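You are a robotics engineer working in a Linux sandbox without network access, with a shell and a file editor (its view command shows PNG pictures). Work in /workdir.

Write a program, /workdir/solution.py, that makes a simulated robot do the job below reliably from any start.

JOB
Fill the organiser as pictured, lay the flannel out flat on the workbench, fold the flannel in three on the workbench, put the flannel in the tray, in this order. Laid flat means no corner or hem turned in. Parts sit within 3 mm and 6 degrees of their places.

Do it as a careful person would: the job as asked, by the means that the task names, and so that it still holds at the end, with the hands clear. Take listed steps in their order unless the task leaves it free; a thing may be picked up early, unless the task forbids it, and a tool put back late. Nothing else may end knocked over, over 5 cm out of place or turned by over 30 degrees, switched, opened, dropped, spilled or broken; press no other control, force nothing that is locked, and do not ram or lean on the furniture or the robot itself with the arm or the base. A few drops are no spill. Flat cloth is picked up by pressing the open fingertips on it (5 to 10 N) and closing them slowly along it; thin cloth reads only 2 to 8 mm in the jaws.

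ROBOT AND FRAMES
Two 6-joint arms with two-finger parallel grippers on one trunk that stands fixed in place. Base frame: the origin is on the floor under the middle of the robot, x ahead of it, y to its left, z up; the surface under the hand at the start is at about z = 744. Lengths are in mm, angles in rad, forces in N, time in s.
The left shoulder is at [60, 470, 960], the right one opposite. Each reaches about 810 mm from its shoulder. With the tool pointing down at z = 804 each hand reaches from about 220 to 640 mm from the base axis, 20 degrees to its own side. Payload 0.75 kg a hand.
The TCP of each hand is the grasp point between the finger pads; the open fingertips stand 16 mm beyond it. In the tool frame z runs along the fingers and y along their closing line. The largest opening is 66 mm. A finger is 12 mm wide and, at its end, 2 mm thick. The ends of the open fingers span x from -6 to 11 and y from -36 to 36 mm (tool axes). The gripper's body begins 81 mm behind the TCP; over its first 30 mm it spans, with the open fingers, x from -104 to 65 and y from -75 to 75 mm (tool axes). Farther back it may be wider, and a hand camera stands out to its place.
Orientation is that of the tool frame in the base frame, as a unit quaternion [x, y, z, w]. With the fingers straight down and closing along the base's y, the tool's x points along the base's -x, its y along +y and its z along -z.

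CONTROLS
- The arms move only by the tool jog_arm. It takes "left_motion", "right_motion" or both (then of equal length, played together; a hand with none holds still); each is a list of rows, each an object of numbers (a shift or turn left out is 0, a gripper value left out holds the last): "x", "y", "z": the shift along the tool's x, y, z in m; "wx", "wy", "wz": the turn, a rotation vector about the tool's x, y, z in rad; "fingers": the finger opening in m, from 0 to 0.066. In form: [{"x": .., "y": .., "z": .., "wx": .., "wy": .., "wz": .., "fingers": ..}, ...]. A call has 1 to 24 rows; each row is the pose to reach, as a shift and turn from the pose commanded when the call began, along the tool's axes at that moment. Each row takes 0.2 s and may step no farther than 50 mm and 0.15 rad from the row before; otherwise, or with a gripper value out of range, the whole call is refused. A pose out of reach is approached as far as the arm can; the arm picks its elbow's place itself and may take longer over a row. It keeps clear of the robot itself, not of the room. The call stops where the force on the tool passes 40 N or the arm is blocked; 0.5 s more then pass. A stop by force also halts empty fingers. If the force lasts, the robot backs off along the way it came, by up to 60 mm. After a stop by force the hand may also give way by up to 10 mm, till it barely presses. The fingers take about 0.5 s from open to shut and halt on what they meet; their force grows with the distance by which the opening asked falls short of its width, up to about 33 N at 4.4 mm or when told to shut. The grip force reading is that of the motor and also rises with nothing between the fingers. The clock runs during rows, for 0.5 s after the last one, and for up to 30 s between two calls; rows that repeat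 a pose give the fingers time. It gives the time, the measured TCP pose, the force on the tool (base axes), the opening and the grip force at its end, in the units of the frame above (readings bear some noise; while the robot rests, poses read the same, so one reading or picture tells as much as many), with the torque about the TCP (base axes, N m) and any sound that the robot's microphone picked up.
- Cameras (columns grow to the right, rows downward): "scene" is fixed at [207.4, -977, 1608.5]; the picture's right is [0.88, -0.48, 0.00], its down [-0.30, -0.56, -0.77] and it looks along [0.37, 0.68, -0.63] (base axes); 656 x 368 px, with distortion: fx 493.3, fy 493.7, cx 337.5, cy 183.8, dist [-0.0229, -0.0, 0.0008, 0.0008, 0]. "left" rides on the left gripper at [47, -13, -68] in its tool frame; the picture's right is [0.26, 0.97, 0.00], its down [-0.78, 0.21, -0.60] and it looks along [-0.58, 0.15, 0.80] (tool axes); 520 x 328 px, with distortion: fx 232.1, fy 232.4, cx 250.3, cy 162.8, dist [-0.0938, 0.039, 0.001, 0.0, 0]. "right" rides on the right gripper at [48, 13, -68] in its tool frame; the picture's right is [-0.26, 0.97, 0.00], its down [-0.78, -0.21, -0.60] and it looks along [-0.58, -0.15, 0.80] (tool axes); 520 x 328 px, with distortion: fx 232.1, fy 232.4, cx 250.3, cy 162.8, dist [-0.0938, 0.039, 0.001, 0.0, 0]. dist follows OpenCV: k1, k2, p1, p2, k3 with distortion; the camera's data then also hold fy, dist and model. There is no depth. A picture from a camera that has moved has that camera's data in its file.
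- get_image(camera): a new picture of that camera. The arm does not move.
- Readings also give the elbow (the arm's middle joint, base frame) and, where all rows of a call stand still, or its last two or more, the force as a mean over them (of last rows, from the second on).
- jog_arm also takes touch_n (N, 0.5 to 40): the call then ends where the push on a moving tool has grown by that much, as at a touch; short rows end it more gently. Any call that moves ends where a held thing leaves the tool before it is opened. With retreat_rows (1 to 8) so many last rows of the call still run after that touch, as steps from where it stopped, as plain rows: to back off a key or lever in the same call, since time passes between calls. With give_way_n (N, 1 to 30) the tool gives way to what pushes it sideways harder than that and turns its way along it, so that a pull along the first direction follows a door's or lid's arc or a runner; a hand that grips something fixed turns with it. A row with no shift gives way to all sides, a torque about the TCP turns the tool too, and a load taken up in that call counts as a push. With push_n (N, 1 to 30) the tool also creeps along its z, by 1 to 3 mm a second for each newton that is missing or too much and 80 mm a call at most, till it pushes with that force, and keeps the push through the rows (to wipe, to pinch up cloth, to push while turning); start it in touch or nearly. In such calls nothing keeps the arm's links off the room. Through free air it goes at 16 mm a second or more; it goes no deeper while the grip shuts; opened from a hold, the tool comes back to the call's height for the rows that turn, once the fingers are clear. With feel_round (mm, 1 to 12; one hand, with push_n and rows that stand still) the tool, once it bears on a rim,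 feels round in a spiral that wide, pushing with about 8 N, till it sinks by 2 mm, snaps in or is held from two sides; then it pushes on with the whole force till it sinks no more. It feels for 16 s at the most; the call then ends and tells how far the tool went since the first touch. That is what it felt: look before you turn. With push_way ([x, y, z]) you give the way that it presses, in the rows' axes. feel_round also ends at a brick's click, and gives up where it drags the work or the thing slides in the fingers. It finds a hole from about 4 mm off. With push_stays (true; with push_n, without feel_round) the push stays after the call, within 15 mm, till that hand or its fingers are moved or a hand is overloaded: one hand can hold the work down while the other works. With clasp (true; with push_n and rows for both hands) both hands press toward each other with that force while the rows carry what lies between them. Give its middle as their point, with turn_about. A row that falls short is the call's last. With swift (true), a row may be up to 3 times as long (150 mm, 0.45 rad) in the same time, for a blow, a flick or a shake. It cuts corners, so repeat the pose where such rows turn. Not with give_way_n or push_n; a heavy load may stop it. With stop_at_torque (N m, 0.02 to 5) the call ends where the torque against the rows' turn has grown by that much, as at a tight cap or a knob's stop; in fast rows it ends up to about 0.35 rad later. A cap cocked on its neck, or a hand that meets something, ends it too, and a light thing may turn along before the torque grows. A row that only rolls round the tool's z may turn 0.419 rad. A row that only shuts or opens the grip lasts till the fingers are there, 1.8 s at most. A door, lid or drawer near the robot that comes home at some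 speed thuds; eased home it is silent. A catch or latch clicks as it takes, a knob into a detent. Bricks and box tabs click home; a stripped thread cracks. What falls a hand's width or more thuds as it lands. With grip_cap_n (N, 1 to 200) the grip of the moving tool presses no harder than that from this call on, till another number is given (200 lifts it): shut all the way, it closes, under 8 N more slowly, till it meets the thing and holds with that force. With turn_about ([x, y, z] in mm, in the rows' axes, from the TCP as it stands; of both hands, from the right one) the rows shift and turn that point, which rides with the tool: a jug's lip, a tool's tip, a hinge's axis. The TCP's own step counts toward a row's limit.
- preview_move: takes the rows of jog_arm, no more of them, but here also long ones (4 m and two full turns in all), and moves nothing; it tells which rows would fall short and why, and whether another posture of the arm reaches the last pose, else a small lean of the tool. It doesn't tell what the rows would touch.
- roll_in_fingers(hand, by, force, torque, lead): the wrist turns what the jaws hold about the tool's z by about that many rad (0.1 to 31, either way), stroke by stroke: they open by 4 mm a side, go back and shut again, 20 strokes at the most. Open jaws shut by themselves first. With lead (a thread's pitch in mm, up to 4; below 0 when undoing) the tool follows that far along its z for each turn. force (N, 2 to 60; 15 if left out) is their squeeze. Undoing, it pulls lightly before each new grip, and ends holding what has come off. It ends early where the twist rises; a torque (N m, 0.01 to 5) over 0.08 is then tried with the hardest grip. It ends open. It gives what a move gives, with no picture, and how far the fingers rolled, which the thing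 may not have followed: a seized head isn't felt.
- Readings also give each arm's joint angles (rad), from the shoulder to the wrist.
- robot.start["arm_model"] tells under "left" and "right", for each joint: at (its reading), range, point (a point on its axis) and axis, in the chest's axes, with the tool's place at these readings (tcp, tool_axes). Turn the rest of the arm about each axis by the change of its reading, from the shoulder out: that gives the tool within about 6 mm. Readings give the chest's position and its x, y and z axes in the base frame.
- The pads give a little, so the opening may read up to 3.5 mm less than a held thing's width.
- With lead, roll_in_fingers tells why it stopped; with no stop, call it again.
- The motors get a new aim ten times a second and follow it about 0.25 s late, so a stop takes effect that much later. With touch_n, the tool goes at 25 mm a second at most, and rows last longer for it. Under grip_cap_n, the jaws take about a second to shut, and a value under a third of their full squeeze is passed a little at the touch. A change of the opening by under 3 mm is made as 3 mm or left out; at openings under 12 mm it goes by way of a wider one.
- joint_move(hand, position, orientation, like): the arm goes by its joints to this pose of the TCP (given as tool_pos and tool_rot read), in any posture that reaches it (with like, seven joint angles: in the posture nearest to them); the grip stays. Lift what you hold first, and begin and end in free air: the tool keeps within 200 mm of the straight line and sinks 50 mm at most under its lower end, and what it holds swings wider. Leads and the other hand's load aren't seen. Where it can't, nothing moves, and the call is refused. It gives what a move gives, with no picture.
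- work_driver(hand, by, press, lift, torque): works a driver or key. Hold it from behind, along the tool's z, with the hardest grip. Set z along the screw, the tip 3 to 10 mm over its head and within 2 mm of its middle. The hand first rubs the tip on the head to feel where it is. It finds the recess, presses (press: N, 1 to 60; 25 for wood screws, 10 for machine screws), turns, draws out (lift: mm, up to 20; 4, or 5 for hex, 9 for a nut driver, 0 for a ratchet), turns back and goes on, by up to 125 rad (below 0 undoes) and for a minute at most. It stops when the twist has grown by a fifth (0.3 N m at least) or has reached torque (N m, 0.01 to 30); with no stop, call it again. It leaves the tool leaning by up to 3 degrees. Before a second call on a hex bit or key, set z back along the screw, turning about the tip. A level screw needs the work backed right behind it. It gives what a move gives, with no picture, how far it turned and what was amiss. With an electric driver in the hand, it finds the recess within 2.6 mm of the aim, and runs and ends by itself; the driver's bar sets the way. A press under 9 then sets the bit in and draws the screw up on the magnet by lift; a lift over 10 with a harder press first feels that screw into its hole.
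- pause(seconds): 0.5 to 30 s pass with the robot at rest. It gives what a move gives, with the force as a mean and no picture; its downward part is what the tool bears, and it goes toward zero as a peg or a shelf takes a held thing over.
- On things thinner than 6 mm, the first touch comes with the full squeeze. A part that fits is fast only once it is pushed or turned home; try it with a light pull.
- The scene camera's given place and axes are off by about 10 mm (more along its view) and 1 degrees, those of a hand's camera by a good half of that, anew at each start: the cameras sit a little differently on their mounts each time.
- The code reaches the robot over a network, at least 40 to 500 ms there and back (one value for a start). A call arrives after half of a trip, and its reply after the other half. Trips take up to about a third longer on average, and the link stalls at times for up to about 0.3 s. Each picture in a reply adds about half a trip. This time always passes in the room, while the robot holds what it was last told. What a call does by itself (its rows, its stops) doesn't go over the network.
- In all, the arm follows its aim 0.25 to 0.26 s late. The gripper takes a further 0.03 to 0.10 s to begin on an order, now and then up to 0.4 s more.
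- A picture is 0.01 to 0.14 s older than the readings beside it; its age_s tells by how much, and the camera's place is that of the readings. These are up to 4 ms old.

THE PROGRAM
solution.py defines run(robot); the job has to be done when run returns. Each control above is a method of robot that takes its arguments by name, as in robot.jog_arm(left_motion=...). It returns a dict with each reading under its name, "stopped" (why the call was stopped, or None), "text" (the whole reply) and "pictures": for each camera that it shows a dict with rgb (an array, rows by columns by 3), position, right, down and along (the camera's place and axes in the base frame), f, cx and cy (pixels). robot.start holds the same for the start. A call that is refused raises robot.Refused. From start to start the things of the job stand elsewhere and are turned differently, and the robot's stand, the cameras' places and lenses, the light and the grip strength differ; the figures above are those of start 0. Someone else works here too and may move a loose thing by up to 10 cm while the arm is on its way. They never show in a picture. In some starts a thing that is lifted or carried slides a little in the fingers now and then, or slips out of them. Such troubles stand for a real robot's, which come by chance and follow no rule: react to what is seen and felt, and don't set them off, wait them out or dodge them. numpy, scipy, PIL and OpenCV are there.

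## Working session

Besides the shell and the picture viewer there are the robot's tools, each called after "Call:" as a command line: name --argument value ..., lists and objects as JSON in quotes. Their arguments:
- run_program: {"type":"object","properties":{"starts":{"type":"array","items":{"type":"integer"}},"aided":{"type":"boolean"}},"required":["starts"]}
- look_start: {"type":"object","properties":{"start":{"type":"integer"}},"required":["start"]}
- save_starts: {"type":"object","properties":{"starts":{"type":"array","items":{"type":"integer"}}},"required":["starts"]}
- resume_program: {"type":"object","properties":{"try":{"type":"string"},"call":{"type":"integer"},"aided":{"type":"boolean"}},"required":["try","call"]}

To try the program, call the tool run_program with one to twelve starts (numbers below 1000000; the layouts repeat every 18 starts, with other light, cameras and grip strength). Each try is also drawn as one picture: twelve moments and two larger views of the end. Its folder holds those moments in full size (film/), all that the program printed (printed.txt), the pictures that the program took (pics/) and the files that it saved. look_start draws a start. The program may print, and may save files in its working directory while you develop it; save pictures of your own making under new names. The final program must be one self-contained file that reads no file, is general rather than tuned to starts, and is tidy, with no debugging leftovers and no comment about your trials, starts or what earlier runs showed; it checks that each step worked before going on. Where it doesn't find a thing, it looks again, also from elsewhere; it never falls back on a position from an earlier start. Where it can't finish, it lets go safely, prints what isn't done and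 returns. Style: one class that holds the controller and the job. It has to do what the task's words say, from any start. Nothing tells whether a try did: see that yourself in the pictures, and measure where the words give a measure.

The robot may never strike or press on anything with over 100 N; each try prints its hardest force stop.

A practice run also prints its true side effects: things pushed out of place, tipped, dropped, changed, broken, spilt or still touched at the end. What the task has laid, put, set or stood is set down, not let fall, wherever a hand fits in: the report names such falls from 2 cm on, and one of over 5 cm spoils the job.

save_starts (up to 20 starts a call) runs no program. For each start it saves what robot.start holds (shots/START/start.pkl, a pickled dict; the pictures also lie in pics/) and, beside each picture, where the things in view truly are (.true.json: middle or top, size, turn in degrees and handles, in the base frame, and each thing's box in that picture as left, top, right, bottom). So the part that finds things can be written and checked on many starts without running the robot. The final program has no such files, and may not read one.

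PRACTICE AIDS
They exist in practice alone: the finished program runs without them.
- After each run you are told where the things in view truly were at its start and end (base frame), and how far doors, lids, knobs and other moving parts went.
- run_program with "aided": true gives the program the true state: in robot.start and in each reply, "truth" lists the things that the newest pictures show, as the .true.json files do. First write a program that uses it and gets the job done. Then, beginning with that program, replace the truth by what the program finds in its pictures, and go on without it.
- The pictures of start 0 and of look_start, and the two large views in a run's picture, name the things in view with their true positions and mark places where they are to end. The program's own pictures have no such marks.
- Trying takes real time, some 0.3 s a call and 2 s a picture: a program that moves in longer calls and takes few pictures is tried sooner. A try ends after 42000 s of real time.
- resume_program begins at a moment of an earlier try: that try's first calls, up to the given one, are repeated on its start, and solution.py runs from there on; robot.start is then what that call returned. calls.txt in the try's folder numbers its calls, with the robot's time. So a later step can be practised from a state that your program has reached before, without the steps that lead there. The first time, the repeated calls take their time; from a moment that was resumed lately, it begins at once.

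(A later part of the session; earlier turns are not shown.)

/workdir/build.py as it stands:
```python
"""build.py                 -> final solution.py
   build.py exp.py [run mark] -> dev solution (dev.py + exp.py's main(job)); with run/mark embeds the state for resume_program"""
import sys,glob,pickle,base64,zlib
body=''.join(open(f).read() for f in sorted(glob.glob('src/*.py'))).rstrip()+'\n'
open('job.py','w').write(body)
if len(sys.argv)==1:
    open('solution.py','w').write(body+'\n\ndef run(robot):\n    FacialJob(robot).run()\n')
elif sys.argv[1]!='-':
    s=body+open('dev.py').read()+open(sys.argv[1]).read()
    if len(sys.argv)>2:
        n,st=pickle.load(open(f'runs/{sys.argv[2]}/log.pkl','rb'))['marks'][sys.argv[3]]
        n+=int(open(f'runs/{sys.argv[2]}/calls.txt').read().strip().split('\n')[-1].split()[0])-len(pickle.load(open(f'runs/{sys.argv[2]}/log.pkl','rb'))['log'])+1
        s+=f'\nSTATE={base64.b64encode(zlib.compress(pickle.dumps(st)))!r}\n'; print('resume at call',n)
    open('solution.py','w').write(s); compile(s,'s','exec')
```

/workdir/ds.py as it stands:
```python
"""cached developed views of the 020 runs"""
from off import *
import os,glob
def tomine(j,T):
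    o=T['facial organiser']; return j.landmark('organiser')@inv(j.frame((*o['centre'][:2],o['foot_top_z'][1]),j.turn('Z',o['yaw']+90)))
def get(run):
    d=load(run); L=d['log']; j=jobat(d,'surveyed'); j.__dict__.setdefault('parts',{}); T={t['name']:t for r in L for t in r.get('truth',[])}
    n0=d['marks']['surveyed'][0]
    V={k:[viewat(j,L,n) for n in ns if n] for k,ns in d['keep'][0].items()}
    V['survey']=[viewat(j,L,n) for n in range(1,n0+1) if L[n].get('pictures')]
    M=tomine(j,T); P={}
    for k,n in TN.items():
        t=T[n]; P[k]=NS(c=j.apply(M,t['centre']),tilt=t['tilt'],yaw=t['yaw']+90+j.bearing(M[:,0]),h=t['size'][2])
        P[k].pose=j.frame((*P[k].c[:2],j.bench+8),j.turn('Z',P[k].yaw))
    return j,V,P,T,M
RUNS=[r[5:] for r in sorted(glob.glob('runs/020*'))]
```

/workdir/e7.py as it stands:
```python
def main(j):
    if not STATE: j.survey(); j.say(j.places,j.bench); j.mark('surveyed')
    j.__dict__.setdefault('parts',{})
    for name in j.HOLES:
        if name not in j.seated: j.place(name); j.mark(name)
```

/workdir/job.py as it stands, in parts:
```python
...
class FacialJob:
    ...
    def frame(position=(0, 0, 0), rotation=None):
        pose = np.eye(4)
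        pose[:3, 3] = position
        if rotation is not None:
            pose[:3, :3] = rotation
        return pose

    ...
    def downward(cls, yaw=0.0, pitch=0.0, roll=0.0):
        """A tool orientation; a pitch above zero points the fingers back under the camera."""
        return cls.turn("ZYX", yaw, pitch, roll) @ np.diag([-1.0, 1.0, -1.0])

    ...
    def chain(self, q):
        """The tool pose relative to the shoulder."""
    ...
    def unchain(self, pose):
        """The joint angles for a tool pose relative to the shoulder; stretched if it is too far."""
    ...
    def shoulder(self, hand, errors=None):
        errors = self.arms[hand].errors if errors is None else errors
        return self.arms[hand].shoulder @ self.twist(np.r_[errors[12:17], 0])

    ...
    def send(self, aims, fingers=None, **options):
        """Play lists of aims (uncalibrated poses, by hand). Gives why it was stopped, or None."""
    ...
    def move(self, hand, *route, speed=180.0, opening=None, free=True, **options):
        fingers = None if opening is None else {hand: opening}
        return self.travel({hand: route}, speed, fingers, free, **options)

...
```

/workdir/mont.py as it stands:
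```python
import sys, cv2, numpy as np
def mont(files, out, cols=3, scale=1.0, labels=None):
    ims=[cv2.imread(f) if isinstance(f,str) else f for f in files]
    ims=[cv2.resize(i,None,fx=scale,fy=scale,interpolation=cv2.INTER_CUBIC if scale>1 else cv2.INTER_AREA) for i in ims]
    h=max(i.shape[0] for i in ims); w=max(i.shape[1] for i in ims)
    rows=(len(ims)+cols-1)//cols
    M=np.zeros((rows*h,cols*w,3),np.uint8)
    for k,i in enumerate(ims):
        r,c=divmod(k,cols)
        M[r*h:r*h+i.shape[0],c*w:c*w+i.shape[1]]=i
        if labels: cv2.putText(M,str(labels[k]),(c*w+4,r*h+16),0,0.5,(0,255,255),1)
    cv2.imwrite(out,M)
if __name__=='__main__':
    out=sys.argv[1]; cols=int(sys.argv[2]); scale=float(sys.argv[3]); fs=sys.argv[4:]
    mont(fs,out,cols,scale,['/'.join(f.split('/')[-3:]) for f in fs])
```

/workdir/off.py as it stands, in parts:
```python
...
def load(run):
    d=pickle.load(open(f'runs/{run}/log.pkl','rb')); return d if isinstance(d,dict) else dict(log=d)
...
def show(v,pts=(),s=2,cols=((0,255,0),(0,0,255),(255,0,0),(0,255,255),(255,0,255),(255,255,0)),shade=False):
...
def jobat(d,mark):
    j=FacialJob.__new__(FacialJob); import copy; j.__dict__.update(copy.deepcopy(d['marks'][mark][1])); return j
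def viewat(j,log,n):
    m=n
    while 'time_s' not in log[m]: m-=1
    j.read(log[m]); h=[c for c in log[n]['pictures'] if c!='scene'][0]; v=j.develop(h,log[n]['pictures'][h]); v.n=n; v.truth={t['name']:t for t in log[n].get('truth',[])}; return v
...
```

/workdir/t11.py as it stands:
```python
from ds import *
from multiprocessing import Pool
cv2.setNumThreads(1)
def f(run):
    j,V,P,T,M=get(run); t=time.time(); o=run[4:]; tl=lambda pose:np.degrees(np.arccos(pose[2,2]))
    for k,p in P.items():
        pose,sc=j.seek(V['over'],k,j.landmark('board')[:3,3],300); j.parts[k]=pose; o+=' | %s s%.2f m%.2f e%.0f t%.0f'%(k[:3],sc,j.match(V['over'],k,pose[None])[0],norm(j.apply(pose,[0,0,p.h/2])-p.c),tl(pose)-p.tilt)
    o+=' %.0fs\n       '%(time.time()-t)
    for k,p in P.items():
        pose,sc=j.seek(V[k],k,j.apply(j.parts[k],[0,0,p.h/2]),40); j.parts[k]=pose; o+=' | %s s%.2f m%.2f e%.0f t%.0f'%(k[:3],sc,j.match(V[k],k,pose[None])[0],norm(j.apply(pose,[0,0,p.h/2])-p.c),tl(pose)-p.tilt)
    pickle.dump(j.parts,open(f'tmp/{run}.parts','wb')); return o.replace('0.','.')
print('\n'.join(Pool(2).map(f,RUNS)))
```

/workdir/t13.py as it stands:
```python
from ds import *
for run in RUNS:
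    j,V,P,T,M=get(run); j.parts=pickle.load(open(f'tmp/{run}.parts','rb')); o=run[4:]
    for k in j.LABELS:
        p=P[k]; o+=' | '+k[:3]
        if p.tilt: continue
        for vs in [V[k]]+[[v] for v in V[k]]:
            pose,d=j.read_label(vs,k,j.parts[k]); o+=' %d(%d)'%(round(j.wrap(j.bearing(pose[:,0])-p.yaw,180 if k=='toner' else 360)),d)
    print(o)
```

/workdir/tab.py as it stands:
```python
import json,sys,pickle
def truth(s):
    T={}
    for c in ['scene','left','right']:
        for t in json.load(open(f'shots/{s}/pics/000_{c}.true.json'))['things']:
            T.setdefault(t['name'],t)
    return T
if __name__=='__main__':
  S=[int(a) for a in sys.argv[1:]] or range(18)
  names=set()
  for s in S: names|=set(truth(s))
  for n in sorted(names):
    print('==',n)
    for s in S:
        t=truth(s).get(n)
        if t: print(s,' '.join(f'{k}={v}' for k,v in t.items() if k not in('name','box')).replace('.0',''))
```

```bash
cd /workdir && cat > o.sh <<'E'
for d in runs/$1*; do echo "== $d"; sed -E 's/array//g; s/ +/ /g; s/\[ /[/g; s/ \]/]/g; s/\b0\././g; s/^\[[0-9]+\] (at|in|down|hole|label|last|carry) /~\1 /' $d/out.txt | grep -Ev "${2:-ZZZ}" | tr '\n' '\r' | sed 's/\r~/; /g' | tr '\r' '\n' | cut -c1-400; done
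E
bash o.sh 021
```

```text
== runs/021_start7
[14] inspected cleanser [395.5 315.1 789.8] 0
[14] plan cleanser 340 340 40.9 23.8; last look .85 [-.1 -. .]
[22] held cleanser .71 [.3 . .4 .4 -.4 .1] 36.0; carry 37
[29] held cleanser .72 [-.1 -.1 . -.1 .1 .1] 36.0; hole 0 .0 [.1 -.2 .]
[57] inspected cleanser [553.3 459.3 816.8] 0
[57] plan cleanser 340 340 41.8 23.8; last look .49 [-.3 .3 -.]
[62] held cleanser .56 [.6 -. -2.7 .1 .6 .] 36.0; carry 20
[69] held cleanser .39 [-1.2 -.4 -.4 -.2 .9 .1] 36.0
[69] held cleanser .53 [11.8 .3 -12. .2 -10.6 .2] 36.0; hole 24 .38 [-.2 -.5 .]
[91] inspected cleanser [552.2 458.9 816.4] 0
[91] plan cleanser 340 340 41.5 23.8; last look .47 [-. -.1 -.]
[100] held cleanser .48 [1.5 .9 -2.3 .3 -.4 -.4] 35.9; carry 20
[104] held cleanser .41 [-2. .5 -2. .7 2.9 .1] 35.9
[104] held cleanser .47 [10.8 7.2 -16.6 5.2 -4.2 -.5] 35.9; hole 47 .76 [-.2 -.2 .]; at [2.6 1.9 7.8]; at [.8 -.3 5.3]; at [-.2 1.1 3.1]; at [.6 .8 3.7]; in [.8 -. -1.5]
[119] held cleanser .53 [.2 -.3 2.3 -.6 -1.7 .] 35.9; hole 12 .43 [-1.1 -.3 .]
[147] inspected cleanser [652.4 541.3 756.6] 90
[147] stand cleanser 7.3 [-37. -88. .] [-6.4 . -7.7]; last look .8 [-.4 -2. -.]
[155] held cleanser .64 [-.1 -.2 -1.3 -.6 -.3 -.4] 36.1; carry 70
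[160] held cleanser .68 [.2 1.1 -.2 .7 -.3 .6] 36.1
[170] inspected cleanser [386.8 305.4 789.9] 0
[170] plan cleanser 340 340 40.9 23.8; last look .87 [-.2 .3 .]
[180] held cleanser .49 [.3 .9 2.1 -.6 -.8 -.] 36.4; carry 35
[186] held cleanser .74 [-. -.1 -1.1 -1.1 1.2 -.2] 36.4; hole 25 1.0 [-.7 -.5 .]; at [-2.3 -1.2 7.8]; at [-.4 .7 4.9]; at [.3 1. 3.4]; at [-.4 -.2 3.5]; in [-.4 .8 -5.4]
[198] held cleanser .64 [2.5 .4 .3 .3 -2.1 -.] 36.3; down [3. -.4 -14.7]
[204] seat cleanser .88 [-1. -1.3 1.6] .2 2; label 151.0 52.0 true -1.0
[204] turn -95 150.98834588220137 5.515978258428922; last look .67 [-.3 -1.2 .]
[212] held cleanser .7 [-.5 .5 1.6 -.7 -1.4 -.3] 35.9
[220] seat cleanser .84 [.1 -.3 2.3] .6 2; label 156.0 51.0 true -154.0
[220] turn -100 155.99587435299782 5.597929176393129; last look .67 [-.1 -.6 .]
[229] held cleanser .71 [.2 .2 1.2 -.6 -.1 .] 36.0
[237] seat cleanser .88 [-1. -1.1 1.8] .2 2; label 52.0 2.0 true 49.0
[237] turn -45 51.96718248602343 3.865136116857379; last look .72 [-.1 -1. .]
[246] held cleanser .74 [.3 .4 1.1 -.1 -.5 -.1] 36.0
[253] seat cleanser .84 [1. -.7 2.] .6 2; label -2.1 1.0 true -3.0
[253] MARK cleanser
[259] inspected toner [392.3 465.4 787.5] 0
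[259] plan toner 0 0 38.5 8.6; last look .76 [.3 -.8 -.]
[267] held toner .67 [.3 .9 .3 -.3 -.6 -1.] 33.5; carry 37
[274] held toner .67 [-.1 .1 -.2 . .2 -.3] 33.5; hole 29 1.0 [.3 . .]; at [.7 -. 5.2]; at [-.1 2.5 4.5]; at [1.1 -.3 2.5]; at [-1.5 .3 .5]; in [-.7 .2 -2.9]
[286] held toner .61 [4.1 .4 1.1 .5 -3.9 .3] 33.5; down [3.7 .4 -14.1]
[292] seat toner .79 [1.6 1.2 .9] 1.9 2; label .2 1.0 true -1.0
[292] MARK toner
[298] inspected serum [284.9 445.9 784.3] 0
[298] plan serum 350 350 9.3 9.8; last look .72 [.2 .3 -.]
[306] held serum .65 [-.4 -.5 .4 .9 -.4 -.1] 25.7; carry 61
[312] held serum .64 [-.3 -.2 .5 -.1 -.3 -.] 25.7; hole 41 1.0 [-.1 -.5 .]; at [1.8 -.3 8.2]; at [2.2 -.1 7.3]; at [-.1 .9 1.9]; at [-.6 .4 2.9]; in [2. -.6 1.3]
[325] held serum .63 [. -. .1 -. -.2 -.] 25.7; hole 44 1.0 [-.2 -. .]; at [-2.1 -.1 5.9]; at [-.2 .2 5.8]; at [.9 -1.3 2.7]; at [.3 .1 2.6]; in [-1.1 .5 -4.1]
[334] held serum .64 [3.7 -.2 1.9 -. -4.6 .2] 25.7; down [2.8 .2 -12.3]
[340] seat serum .79 [-.2 -.1 .8] .7 2; label 1.0 3.0 true -1.0
[340] MARK serum
[346] inspected clay pot [314.1 388.8 768.9] 0
[346] plan clay pot 340 340 18.0 9.8; last look .69 [-.7 -.5 -.]
[352] held clay pot .75 [.1 -.4 -.6 .1 1.1 -.] 49.7; carry 37
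[357] held clay pot .76 [-.2 -.1 .2 -. .3 -.] 49.7; hole 31 1.0 [.6 -.1 .]; at [-2.6 -.5 6.4]; at [-.1 -.5 4.1]; at [.3 .4 2.7]; at [1.3 -.4 3.1]; in [-1.3 .8 -3.9]
[369] held clay pot .67 [2.5 -.5 -1.2 -.8 -2.9 .1] 49.7; down [2.7 -.8 -16.1]
[375] seat clay pot .8 [-1.4 -1.1 1.2] 3.7 2; label -1.9 2.0 true -2.0
[375] MARK clay pot
[381] inspected cup [283.7 309.8 766.] 0
[381] plan cup 0 220 27.0 9.2; last look .62 [-.1 -.5 .]
[391] held cup .82 [-.5 -1.4 1.5 -.5 .9 -.1] 49.3; carry 36
[399] held cup .79 [-. . -.2 -. -.1 .] 49.3; hole 45 .96 [-.3 .4 .]; at [-1.1 -.4 6.5]; at [-1.5 -.3 4.1]; at [-.6 -.1 2.1]; at [-.5 -.5 2.4]; in [-.1 .6 -4.4]
[411] held cup .71 [2.5 .3 -.8 .2 -3.1 -.] 49.3; down [.4 -1.8 -16.2]
[417] seat cup .59 [-.7 -.3 1.9] 1.6 2
[417] MARK cup
[424] inspected eye balm [317.2 499.8 766.] 0
[424] plan eye balm 330 330 24.0 7.8; last look .52 [.1 .2 -.]
[432] held eye balm .67 [-.2 -.3 .3 -.2 -1.1 .] 32.6; carry 61
[440] held eye balm .74 [-. -. -.6 .5 .2 .] 32.6; hole 48 1.0 [.1 .1 .]; at [1.1 -.7 9.7]; at [.8 .1 6.8]; at [1.5 . 2.7]; at [-3. 1.5 1.6]; in [-.2 -.6 -3.6]
[452] held eye balm .66 [3.4 -1.9 -.6 -3. -5.1 .1] 32.6; down [3.2 -1.2 -16.2]
[458] seat eye balm .69 [.8 .7 .1] 1.8 2; label 5.0 2.0 true 5.0
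[458] turn -20 4.992499878381437 3.080712081367167; last look .6 [-.1 .5 -.]
[467] held eye balm .62 [3.6 -1.1 -.1 -1.9 -5.9 .1] 32.8
[474] seat eye balm .77 [-1.2 .3 -.1] .9 2; label -.0 3.0 true 1.0
[474] MARK eye balm
```

```bash
cd /workdir
cat > e8.py <<'E'
def main(j):
    h='left'; a=j.arms[h]; j.parts={}
    j.move(h,j.frame((530,400,900),j.downward(-10))); j.move(h,j.frame((530,400,850),j.downward(-10)),speed=80)
    c0=j.unchain(inv(a.shoulder)@a.aim); R=[]
    def go(c,n=1):
        j.send({h:[a.shoulder@j.chain(c)]*n}); R.append((c.copy(),a.q.copy(),j.robot.log[-1]['time_s']))
    go(c0); c=c0.copy(); S=np.array([.7,3,1.8,1,1,1])*1e-3
    for n,s in ((6,1),(22,-1),(22,1),(8,.25),(3,0),(1,-16),(8,-.25),(3,0),(1,16),(4,.25)):
        for k in range(n): c=c+S*s; go(c)
    j.keep.append(R)
E
python3 build.py e8.py 019_start7 surveyed; cat > t9.py <<'E'
from off import *
d=load('021_start7'); L=d['log']; j=jobat(d,'cleanser'); ims=[]
for n in (29,69,186,202,204,253):
    v=viewat(j,L,n); ims.append(show(v,s=1)[20:270,150:400])
mont(ims,'tmp/a.png',6,1.2)
E
python3 t9.py
```

```text
resume at call 31
```

Call:
resume_program --try "019_start7" --call 31

```text
start 7: the program ran to its end; ended at 123 s after 81 calls; force stops 0; side effects: none; picture: runs/022_start7/film.png
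truly, at the start (base frame, mm): cleanser bottle middle [398.0, 316.0, 787.0], turned -89.0 degrees; rose toner flask middle [396.0, 466.0, 785.0], turned -89.0 degrees; serum dropper bottle middle [289.0, 447.0, 782.0], turned 126.0 degrees; clay mask pot middle [317.0, 389.0, 766.0], turned -89.0 degrees; mask mixing cup middle [286.0, 311.0, 764.0], turned -119.0 degrees; eye balm pot middle [321.0, 501.0, 764.0], turned 107.0 degrees; flannel middle [475.0, 96.0, 752.0], its own corners [[495.0, 3.0, 738.0], [488.0, 74.0, 738.0], [517.0, 278.0, 746.0], [619.0, 58.0, 739.0]], 41% lying open; workbench top [627.0, 49.0, 735.0], turned -89.0 degrees; cloth tray top [450.0, -217.0, 739.0], turned -94.0 degrees; tray middle [450.0, -217.0, 745.0], turned -94.0 degrees; facial kit board middle [432.0, 391.0, 739.0], turned -89.0 degrees; facial organiser middle [527.0, 392.0, 756.0], turned -89.0 degrees
truly, at the end (base frame, mm): cleanser bottle middle [398.0, 316.0, 787.0], turned -89.0 degrees; rose toner flask middle [396.0, 466.0, 785.0], turned -89.0 degrees; serum dropper bottle middle [289.0, 447.0, 782.0], turned 126.0 degrees; clay mask pot middle [317.0, 389.0, 766.0], turned -89.0 degrees; mask mixing cup middle [286.0, 311.0, 764.0], turned -119.0 degrees; eye balm pot middle [321.0, 501.0, 764.0], turned 107.0 degrees; flannel middle [475.0, 96.0, 752.0], its own corners [[495.0, 3.0, 738.0], [488.0, 74.0, 738.0], [517.0, 278.0, 746.0], [619.0, 58.0, 739.0]], 41% lying open; workbench top [627.0, 49.0, 735.0], turned -89.0 degrees; cloth tray top [450.0, -217.0, 739.0], turned -94.0 degrees; facial organiser middle [527.0, 392.0, 756.0], turned -89.0 degrees; facial kit board middle [432.0, 391.0, 739.0], turned -89.0 degrees; facial leaflet middle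 [769.0, 386.0, 868.0], turned -100.0 degrees; tray middle [450.0, -217.0, 745.0], turned -94.0 degrees
```

```bash
cd /workdir && python3 - <<'E'
from off import *
R=load('022_start7')['keep'][0]; C=np.array([r[0] for r in R]); Q=np.array([r[1] for r in R])
for k in (0,1,2,4):
    print('joint',k,'cmd',' '.join('%.1f'%x for x in np.diff(C[:,k])[[0,6,28,50,58,61,62,70,73,74]]*1e3)); print(' dq ',' '.join('%.1f'%x for x in np.diff(Q[:,k])*1e3).replace('-0.0','0').replace('0.0','0').replace('0.','.')); print(' lag',' '.join('%.0f'%x for x in (C-Q)[:,k]*1e3*(10 if k in(0,4) else 1)))
E
```

```text
joint 0 cmd 0.7 -0.7 0.7 0.2 0.0 -11.2 -0.2 0.0 11.2 0.2
 dq  .3 -.3 0 -.7 .6 .3 -.1 -.7 0 0 -.3 .8 -2.2 .3 -.4 .4 -.3 -.9 -.8 -1.4 -.5 .8 -.8 -3.5 -.9 -1.7 -.1 -1.6 .5 -.2 .3 .2 -.8 1.2 .2 1.1 1.2 1.4 .5 -.1 -.6 2.0 .4 1.8 .4 .1 .7 .4 -.1 .1 .1 .8 .1 0 .4 0 0 1.0 -.6 0 0 -6.4 -1.5 -.6 -.2 -.1 .8 -.9 -.2 0 0 0 0 7.3 1.7 0 .5 0
 lag -30 -26 -16 -9 5 6 9 3 3 -4 -11 -14 -29 -15 -25 -28 -38 -43 -41 -39 -32 -34 -49 -48 -20 -18 -9 -14 -6 -3 5 10 15 31 25 30 27 21 15 16 25 37 24 26 16 19 25 24 27 35 40 41 35 36 37 35 37 39 31 37 37 37 -11 3 7 7 7 -4 4 4 2 2 2 2 42 26 28 25 26
joint 1 cmd 3.0 -3.0 3.0 0.8 0.0 -48.0 -0.8 0.0 48.0 0.8
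 dq  -.2 5.9 3.5 5.8 1.5 -1.1 0 .7 0 -.2 -.7 -.4 .4 .5 .8 -1.0 -4.2 -3.9 -.1 -1.2 -6.5 .1 -4.0 -2.4 -5.9 -.3 .9 -5.6 -1.4 -.6 .9 .7 .1 .1 -.3 -1.3 .7 .2 2.1 3.9 4.2 1.0 3.0 3.7 6.5 .3 1.3 1.3 5.0 4.9 -.4 -.4 2.1 1.0 -.1 .2 -.3 3.5 .9 0 0 -25.5 .5 .6 0 -1.3 .8 .1 -.8 0 0 0 0 2.9 -.8 .9 -.9 0
 lag -7 -4 -6 -7 -10 -8 -4 -7 -11 -14 -17 -19 -22 -25 -28 -32 -34 -33 -32 -35 -37 -33 -36 -35 -36 -33 -36 -40 -37 -33 -29 -27 -25 -22 -19 -16 -11 -9 -6 -5 -6 -7 -5 -5 -6 -10 -7 -5 -3 -5 -7 -6 -5 -6 -6 -6 -5 -4 -7 -8 -8 -8 -30 -31 -33 -34 -33 -35 -35 -35 -36 -36 -36 -36 -9 -7 -8 -6 -5
joint 2 cmd 1.8 -1.8 1.8 0.5 0.0 -28.8 -0.5 0.0 28.8 0.5
 dq  1.6 .2 -1.3 1.7 -1.3 6.1 0 -.4 0 -.4 -.6 -9.2 -.3 -1.6 -4.0 .5 -1.1 .8 -.5 -.1 -2.1 -4.1 -1.7 -2.2 1.8 -.5 -8.2 1.1 .1 1.7 -1.7 -.9 -.2 5.4 4.1 8.1 -1.4 -.6 -1.5 1.9 -1.0 1.9 1.5 .5 1.4 2.4 2.6 4.5 .6 -1.9 1.9 5.0 -.7 4.8 .2 .1 .5 -.5 -1.6 0 0 -15.9 -7.9 -2.9 -.1 -.5 -3.7 -2.3 1.5 0 0 0 0 12.3 6.7 -.9 8.8 0
 lag -2 -11 -10 -6 -6 -3 -8 -9 -11 -13 -14 -15 -8 -9 -10 -7 -10 -10 -13 -14 -16 -16 -13 -13 -13 -17 -18 -11 -14 -13 -13 -9 -6 -4 -8 -10 -17 -13 -11 -8 -8 -5 -5 -5 -4 -3 -4 -5 -7 -6 -2 -4 -8 -7 -12 -12 -11 -11 -10 -9 -9 -9 -22 -14 -12 -12 -12 -9 -7 -9 -9 -9 -9 -9 7 1 2 -6 -6
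joint 4 cmd 1.0 -1.0 1.0 0.3 0.0 -16.0 -0.3 0.0 16.0 0.3
 dq  -14.5 5.9 2.0 6.6 -2.4 -5.0 2.0 1.9 0 -3.5 -.7 5.5 -4.0 -5.1 3.3 .1 -.7 -4.8 .7 -.7 -11.6 9.8 -2.3 .7 -2.0 -1.2 2.5 -5.3 -.7 -5.1 3.1 6.1 .3 .3 -1.7 -6.9 1.8 -1.6 1.7 -1.8 5.0 -1.0 1.4 1.8 2.5 -2.8 2.1 .2 -1.5 5.1 -1.5 -4.6 4.7 -1.7 -.1 -.2 -.2 6.9 2.8 0 0 -15.2 1.5 .3 0 -2.3 2.7 .1 -2.7 0 0 0 0 17.5 -4.0 2.0 -6.0 0
 lag -87 68 20 10 -46 -12 48 18 -11 -21 4 1 -64 -34 7 -36 -47 -50 -12 -29 -32 74 -34 -21 -39 -29 -27 -62 -19 -2 58 37 -14 -7 0 27 106 8 34 27 55 16 36 32 24 10 47 36 44 69 28 45 94 49 69 72 77 82 15 -13 -13 -13 -21 -38 -43 -46 -26 -55 -59 -34 -37 -37 -37 -37 -52 -9 -26 36 39
```

View /workdir/tmp/a.png

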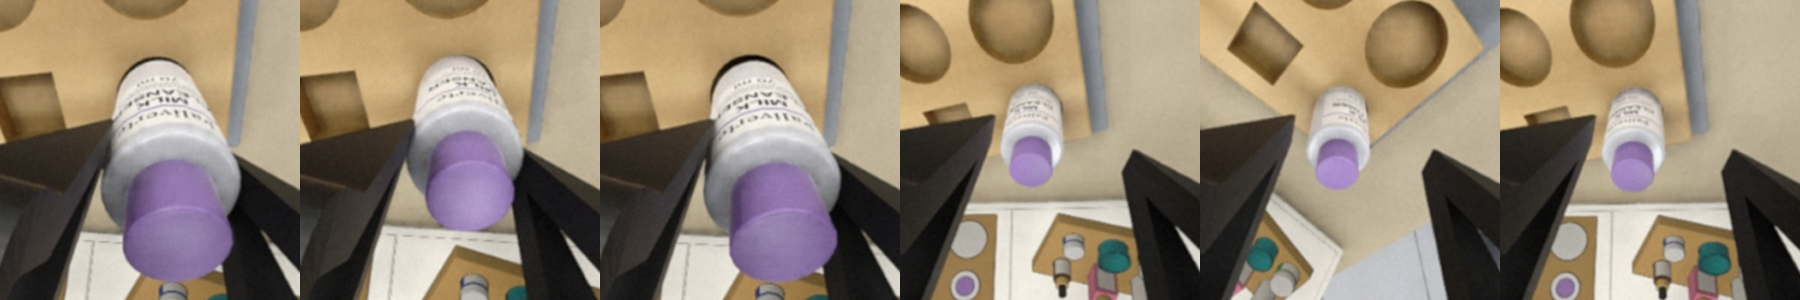

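```bash
cd /workdir && python3 - <<'E'
from off import *
d=load('022_start7'); R=d['keep'][0]; L=d['log'][-len(R):]; j=jobat(load('019_start7'),'surveyed'); a=j.arms['left']
C=np.array([r[0] for r in R]); Q=np.array([r[1] for r in R]); M=np.array([np.array(r['left_joint angles'])[j.JOINTS]*j.JOINT_SIGN['left'] for r in L])
print('derived-motors sd',(Q-M).std(0)*1e3,'mean',(Q-M).mean(0)*1e3)
for n in list(range(0,24))+list(range(50,62)): print(n,(C[n]-C[0])*1e3,((M[n]-M[0])*1e3).round().astype(int),np.array(L[n]['left_tool_pos'])-L[0]['left_tool_pos'],(j.chain(C[n])-j.chain(C[0]))[:3,3])
E
```

```text
derived-motors sd [0.6 0.9 1.2 1.1 1.3 1.1] mean [ 0.4 -0.2  0.2  0.3 -0.8 -0.6]
0 [0. 0. 0. 0. 0. 0.] [0 0 0 0 0 0] [0. 0. 0.] [0. 0. 0.]
1 [0.7 3.  1.8 1.  1.  1. ] [  0   0   9   0 -12   0] [-0.7 -0.1 -2.7] [-1.   0.7 -1.9]
2 [1.4 6.  3.6 2.  2.  2. ] [ 0  7  9  0 -7  7] [-2.6  0.3 -5.6] [-2.1  1.4 -3.9]
3 [2.1 9.  5.4 3.  3.  3. ] [ 0  9  9  2 -7  5] [-2.9  0.7 -6.9] [-3.2  2.1 -5.8]
4 [ 2.8 12.   7.2  4.   4.   4. ] [ 0 16  9  2  4  5] [ -5.5   1.  -10.1] [-4.2  2.7 -7.7]
5 [ 3.5 15.   9.   5.   5.   5. ] [ 0 17  9  2 -2  7] [ -4.8   0.8 -10.5] [-5.3  3.4 -9.6]
6 [ 4.2 18.  10.8  6.   6.   6. ] [ 0 17 14  4 -5  7] [ -5.7   1.5 -11.6] [ -6.4   4.1 -11.5]
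7 [ 3.5 15.   9.   5.   5.   5. ] [ 0 17 14  4 -3  7] [ -6.1   1.5 -11.6] [-5.3  3.4 -9.6]
8 [ 2.8 12.   7.2  4.   4.   4. ] [ 0 17 14  4 -2  7] [ -6.4   1.6 -11.8] [-4.2  2.7 -7.7]
9 [2.1 9.  5.4 3.  3.  3. ] [ 0 17 14  4 -2  7] [ -6.4   1.6 -11.8] [-3.2  2.1 -5.8]
10 [1.4 6.  3.6 2.  2.  2. ] [ 0 17 14  4 -5  7] [ -5.6   1.1 -11.6] [-2.1  1.4 -3.9]
11 [0.7 3.  1.8 1.  1.  1. ] [ 0 17 13  4 -3  7] [ -5.2   0.9 -11.1] [-1.   0.7 -1.9]
12 [0. 0. 0. 0. 0. 0.] [ 0 17  4  2  0  7] [-3.1  0.6 -8.5] [0. 0. 0.]
13 [-0.7 -3.  -1.8 -1.  -1.  -1. ] [-2 17  4  2 -3  3] [-2.4 -0.5 -8.6] [ 1.  -0.7  1.9]
14 [-1.4 -6.  -3.6 -2.  -2.  -2. ] [-2 17  2 -3 -9  3] [-1.  -1.3 -8.4] [ 2.1 -1.4  3.9]
15 [-2.1 -9.  -5.4 -3.  -3.  -3. ] [-2 17 -1 -3 -7  3] [-0.4 -1.6 -7.7] [ 3.1 -2.1  5.9]
16 [ -2.8 -12.   -7.2  -4.   -4.   -4. ] [-2 17 -1 -7 -7  3] [-0.6 -2.2 -7.4] [ 4.1 -2.7  7.8]
17 [ -3.5 -15.   -9.   -5.   -5.   -5. ] [-2 12 -1 -7 -9  3] [ 0.4 -2.4 -5.1] [ 5.1 -3.4  9.8]
18 [ -4.2 -18.  -10.8  -6.   -6.   -6. ] [ -2   9  -1  -7 -12   2] [ 1.5 -2.9 -3.4] [ 6.1 -4.1 11.8]
19 [ -4.9 -21.  -12.6  -7.   -7.   -7. ] [ -3   9  -1  -7 -12   2] [ 1.5 -3.3 -3.2] [ 7.  -4.8 13.8]
20 [ -5.6 -24.  -14.4  -8.   -8.   -8. ] [ -5   7  -1  -7 -12   0] [ 1.7 -4.  -2.6] [ 8.  -5.5 15.8]
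21 [ -6.3 -27.  -16.2  -9.   -9.   -9. ] [ -5   0  -5  -8 -23  -7] [ 5.3 -5.3  1.2] [ 9.  -6.2 17.8]
22 [ -7. -30. -18. -10. -10. -10.] [ -5   0  -7 -10 -16  -7] [ 4.7 -5.3  2.2] [ 9.9 -6.9 19.8]
23 [ -7.7 -33.  -19.8 -11.  -11.  -11. ] [ -5  -3 -10 -10 -16  -9] [ 6.1 -5.8  4.6] [10.9 -7.6 21.8]
50 [ 4.2 18.  10.8  6.   6.   6. ] [-2 19 13  0 -5  9] [ -5.   -0.5 -11.7] [ -6.4   4.1 -11.5]
51 [ 4.4 18.8 11.3  6.3  6.2  6.3] [-2 19 13  0 -5  9] [ -5.3  -0.4 -12. ] [ -6.7   4.3 -12. ]
52 [ 4.6 19.5 11.7  6.5  6.5  6.5] [ 0 19 14  0 -7  9] [ -6.    0.1 -13.1] [ -6.9   4.5 -12.4]
53 [ 4.7 20.3 12.2  6.8  6.7  6.8] [ 0 23 14  2 -5  9] [ -6.9   0.6 -13.9] [ -7.2   4.6 -12.9]
54 [ 4.9 21.  12.6  7.   7.   7. ] [ 0 23 20  4 -7  9] [ -8.3   1.2 -15.6] [ -7.5   4.8 -13.4]
55 [ 5.1 21.8 13.1  7.3  7.2  7.3] [ 0 23 20  6 -7  9] [ -8.3   1.4 -15.6] [ -7.8   5.  -13.9]
56 [ 5.3 22.5 13.5  7.5  7.5  7.5] [ 0 23 20  6 -7  9] [ -8.3   1.4 -15.7] [ -8.    5.2 -14.3]
57 [ 5.4 23.3 14.   7.8  7.7  7.8] [ 0 23 21  6 -7  9] [ -8.4   1.4 -15.7] [ -8.3   5.3 -14.8]
58 [ 5.6 24.  14.4  8.   8.   8. ] [ 0 26 21  6  0 10] [-10.    2.  -17.2] [ -8.6   5.5 -15.3]
59 [ 5.6 24.  14.4  8.   8.   8. ] [ 0 26 21  6  0 10] [-10.1   2.1 -17.2] [ -8.6   5.5 -15.3]
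60 [ 5.6 24.  14.4  8.   8.   8. ] [ 0 26 21  6  0 10] [-10.1   2.1 -17.2] [ -8.6   5.5 -15.3]
61 [ 5.6 24.  14.4  8.   8.   8. ] [ 0 26 21  6  0 10] [-10.1   2.1 -17.2] [ -8.6   5.5 -15.3]
```

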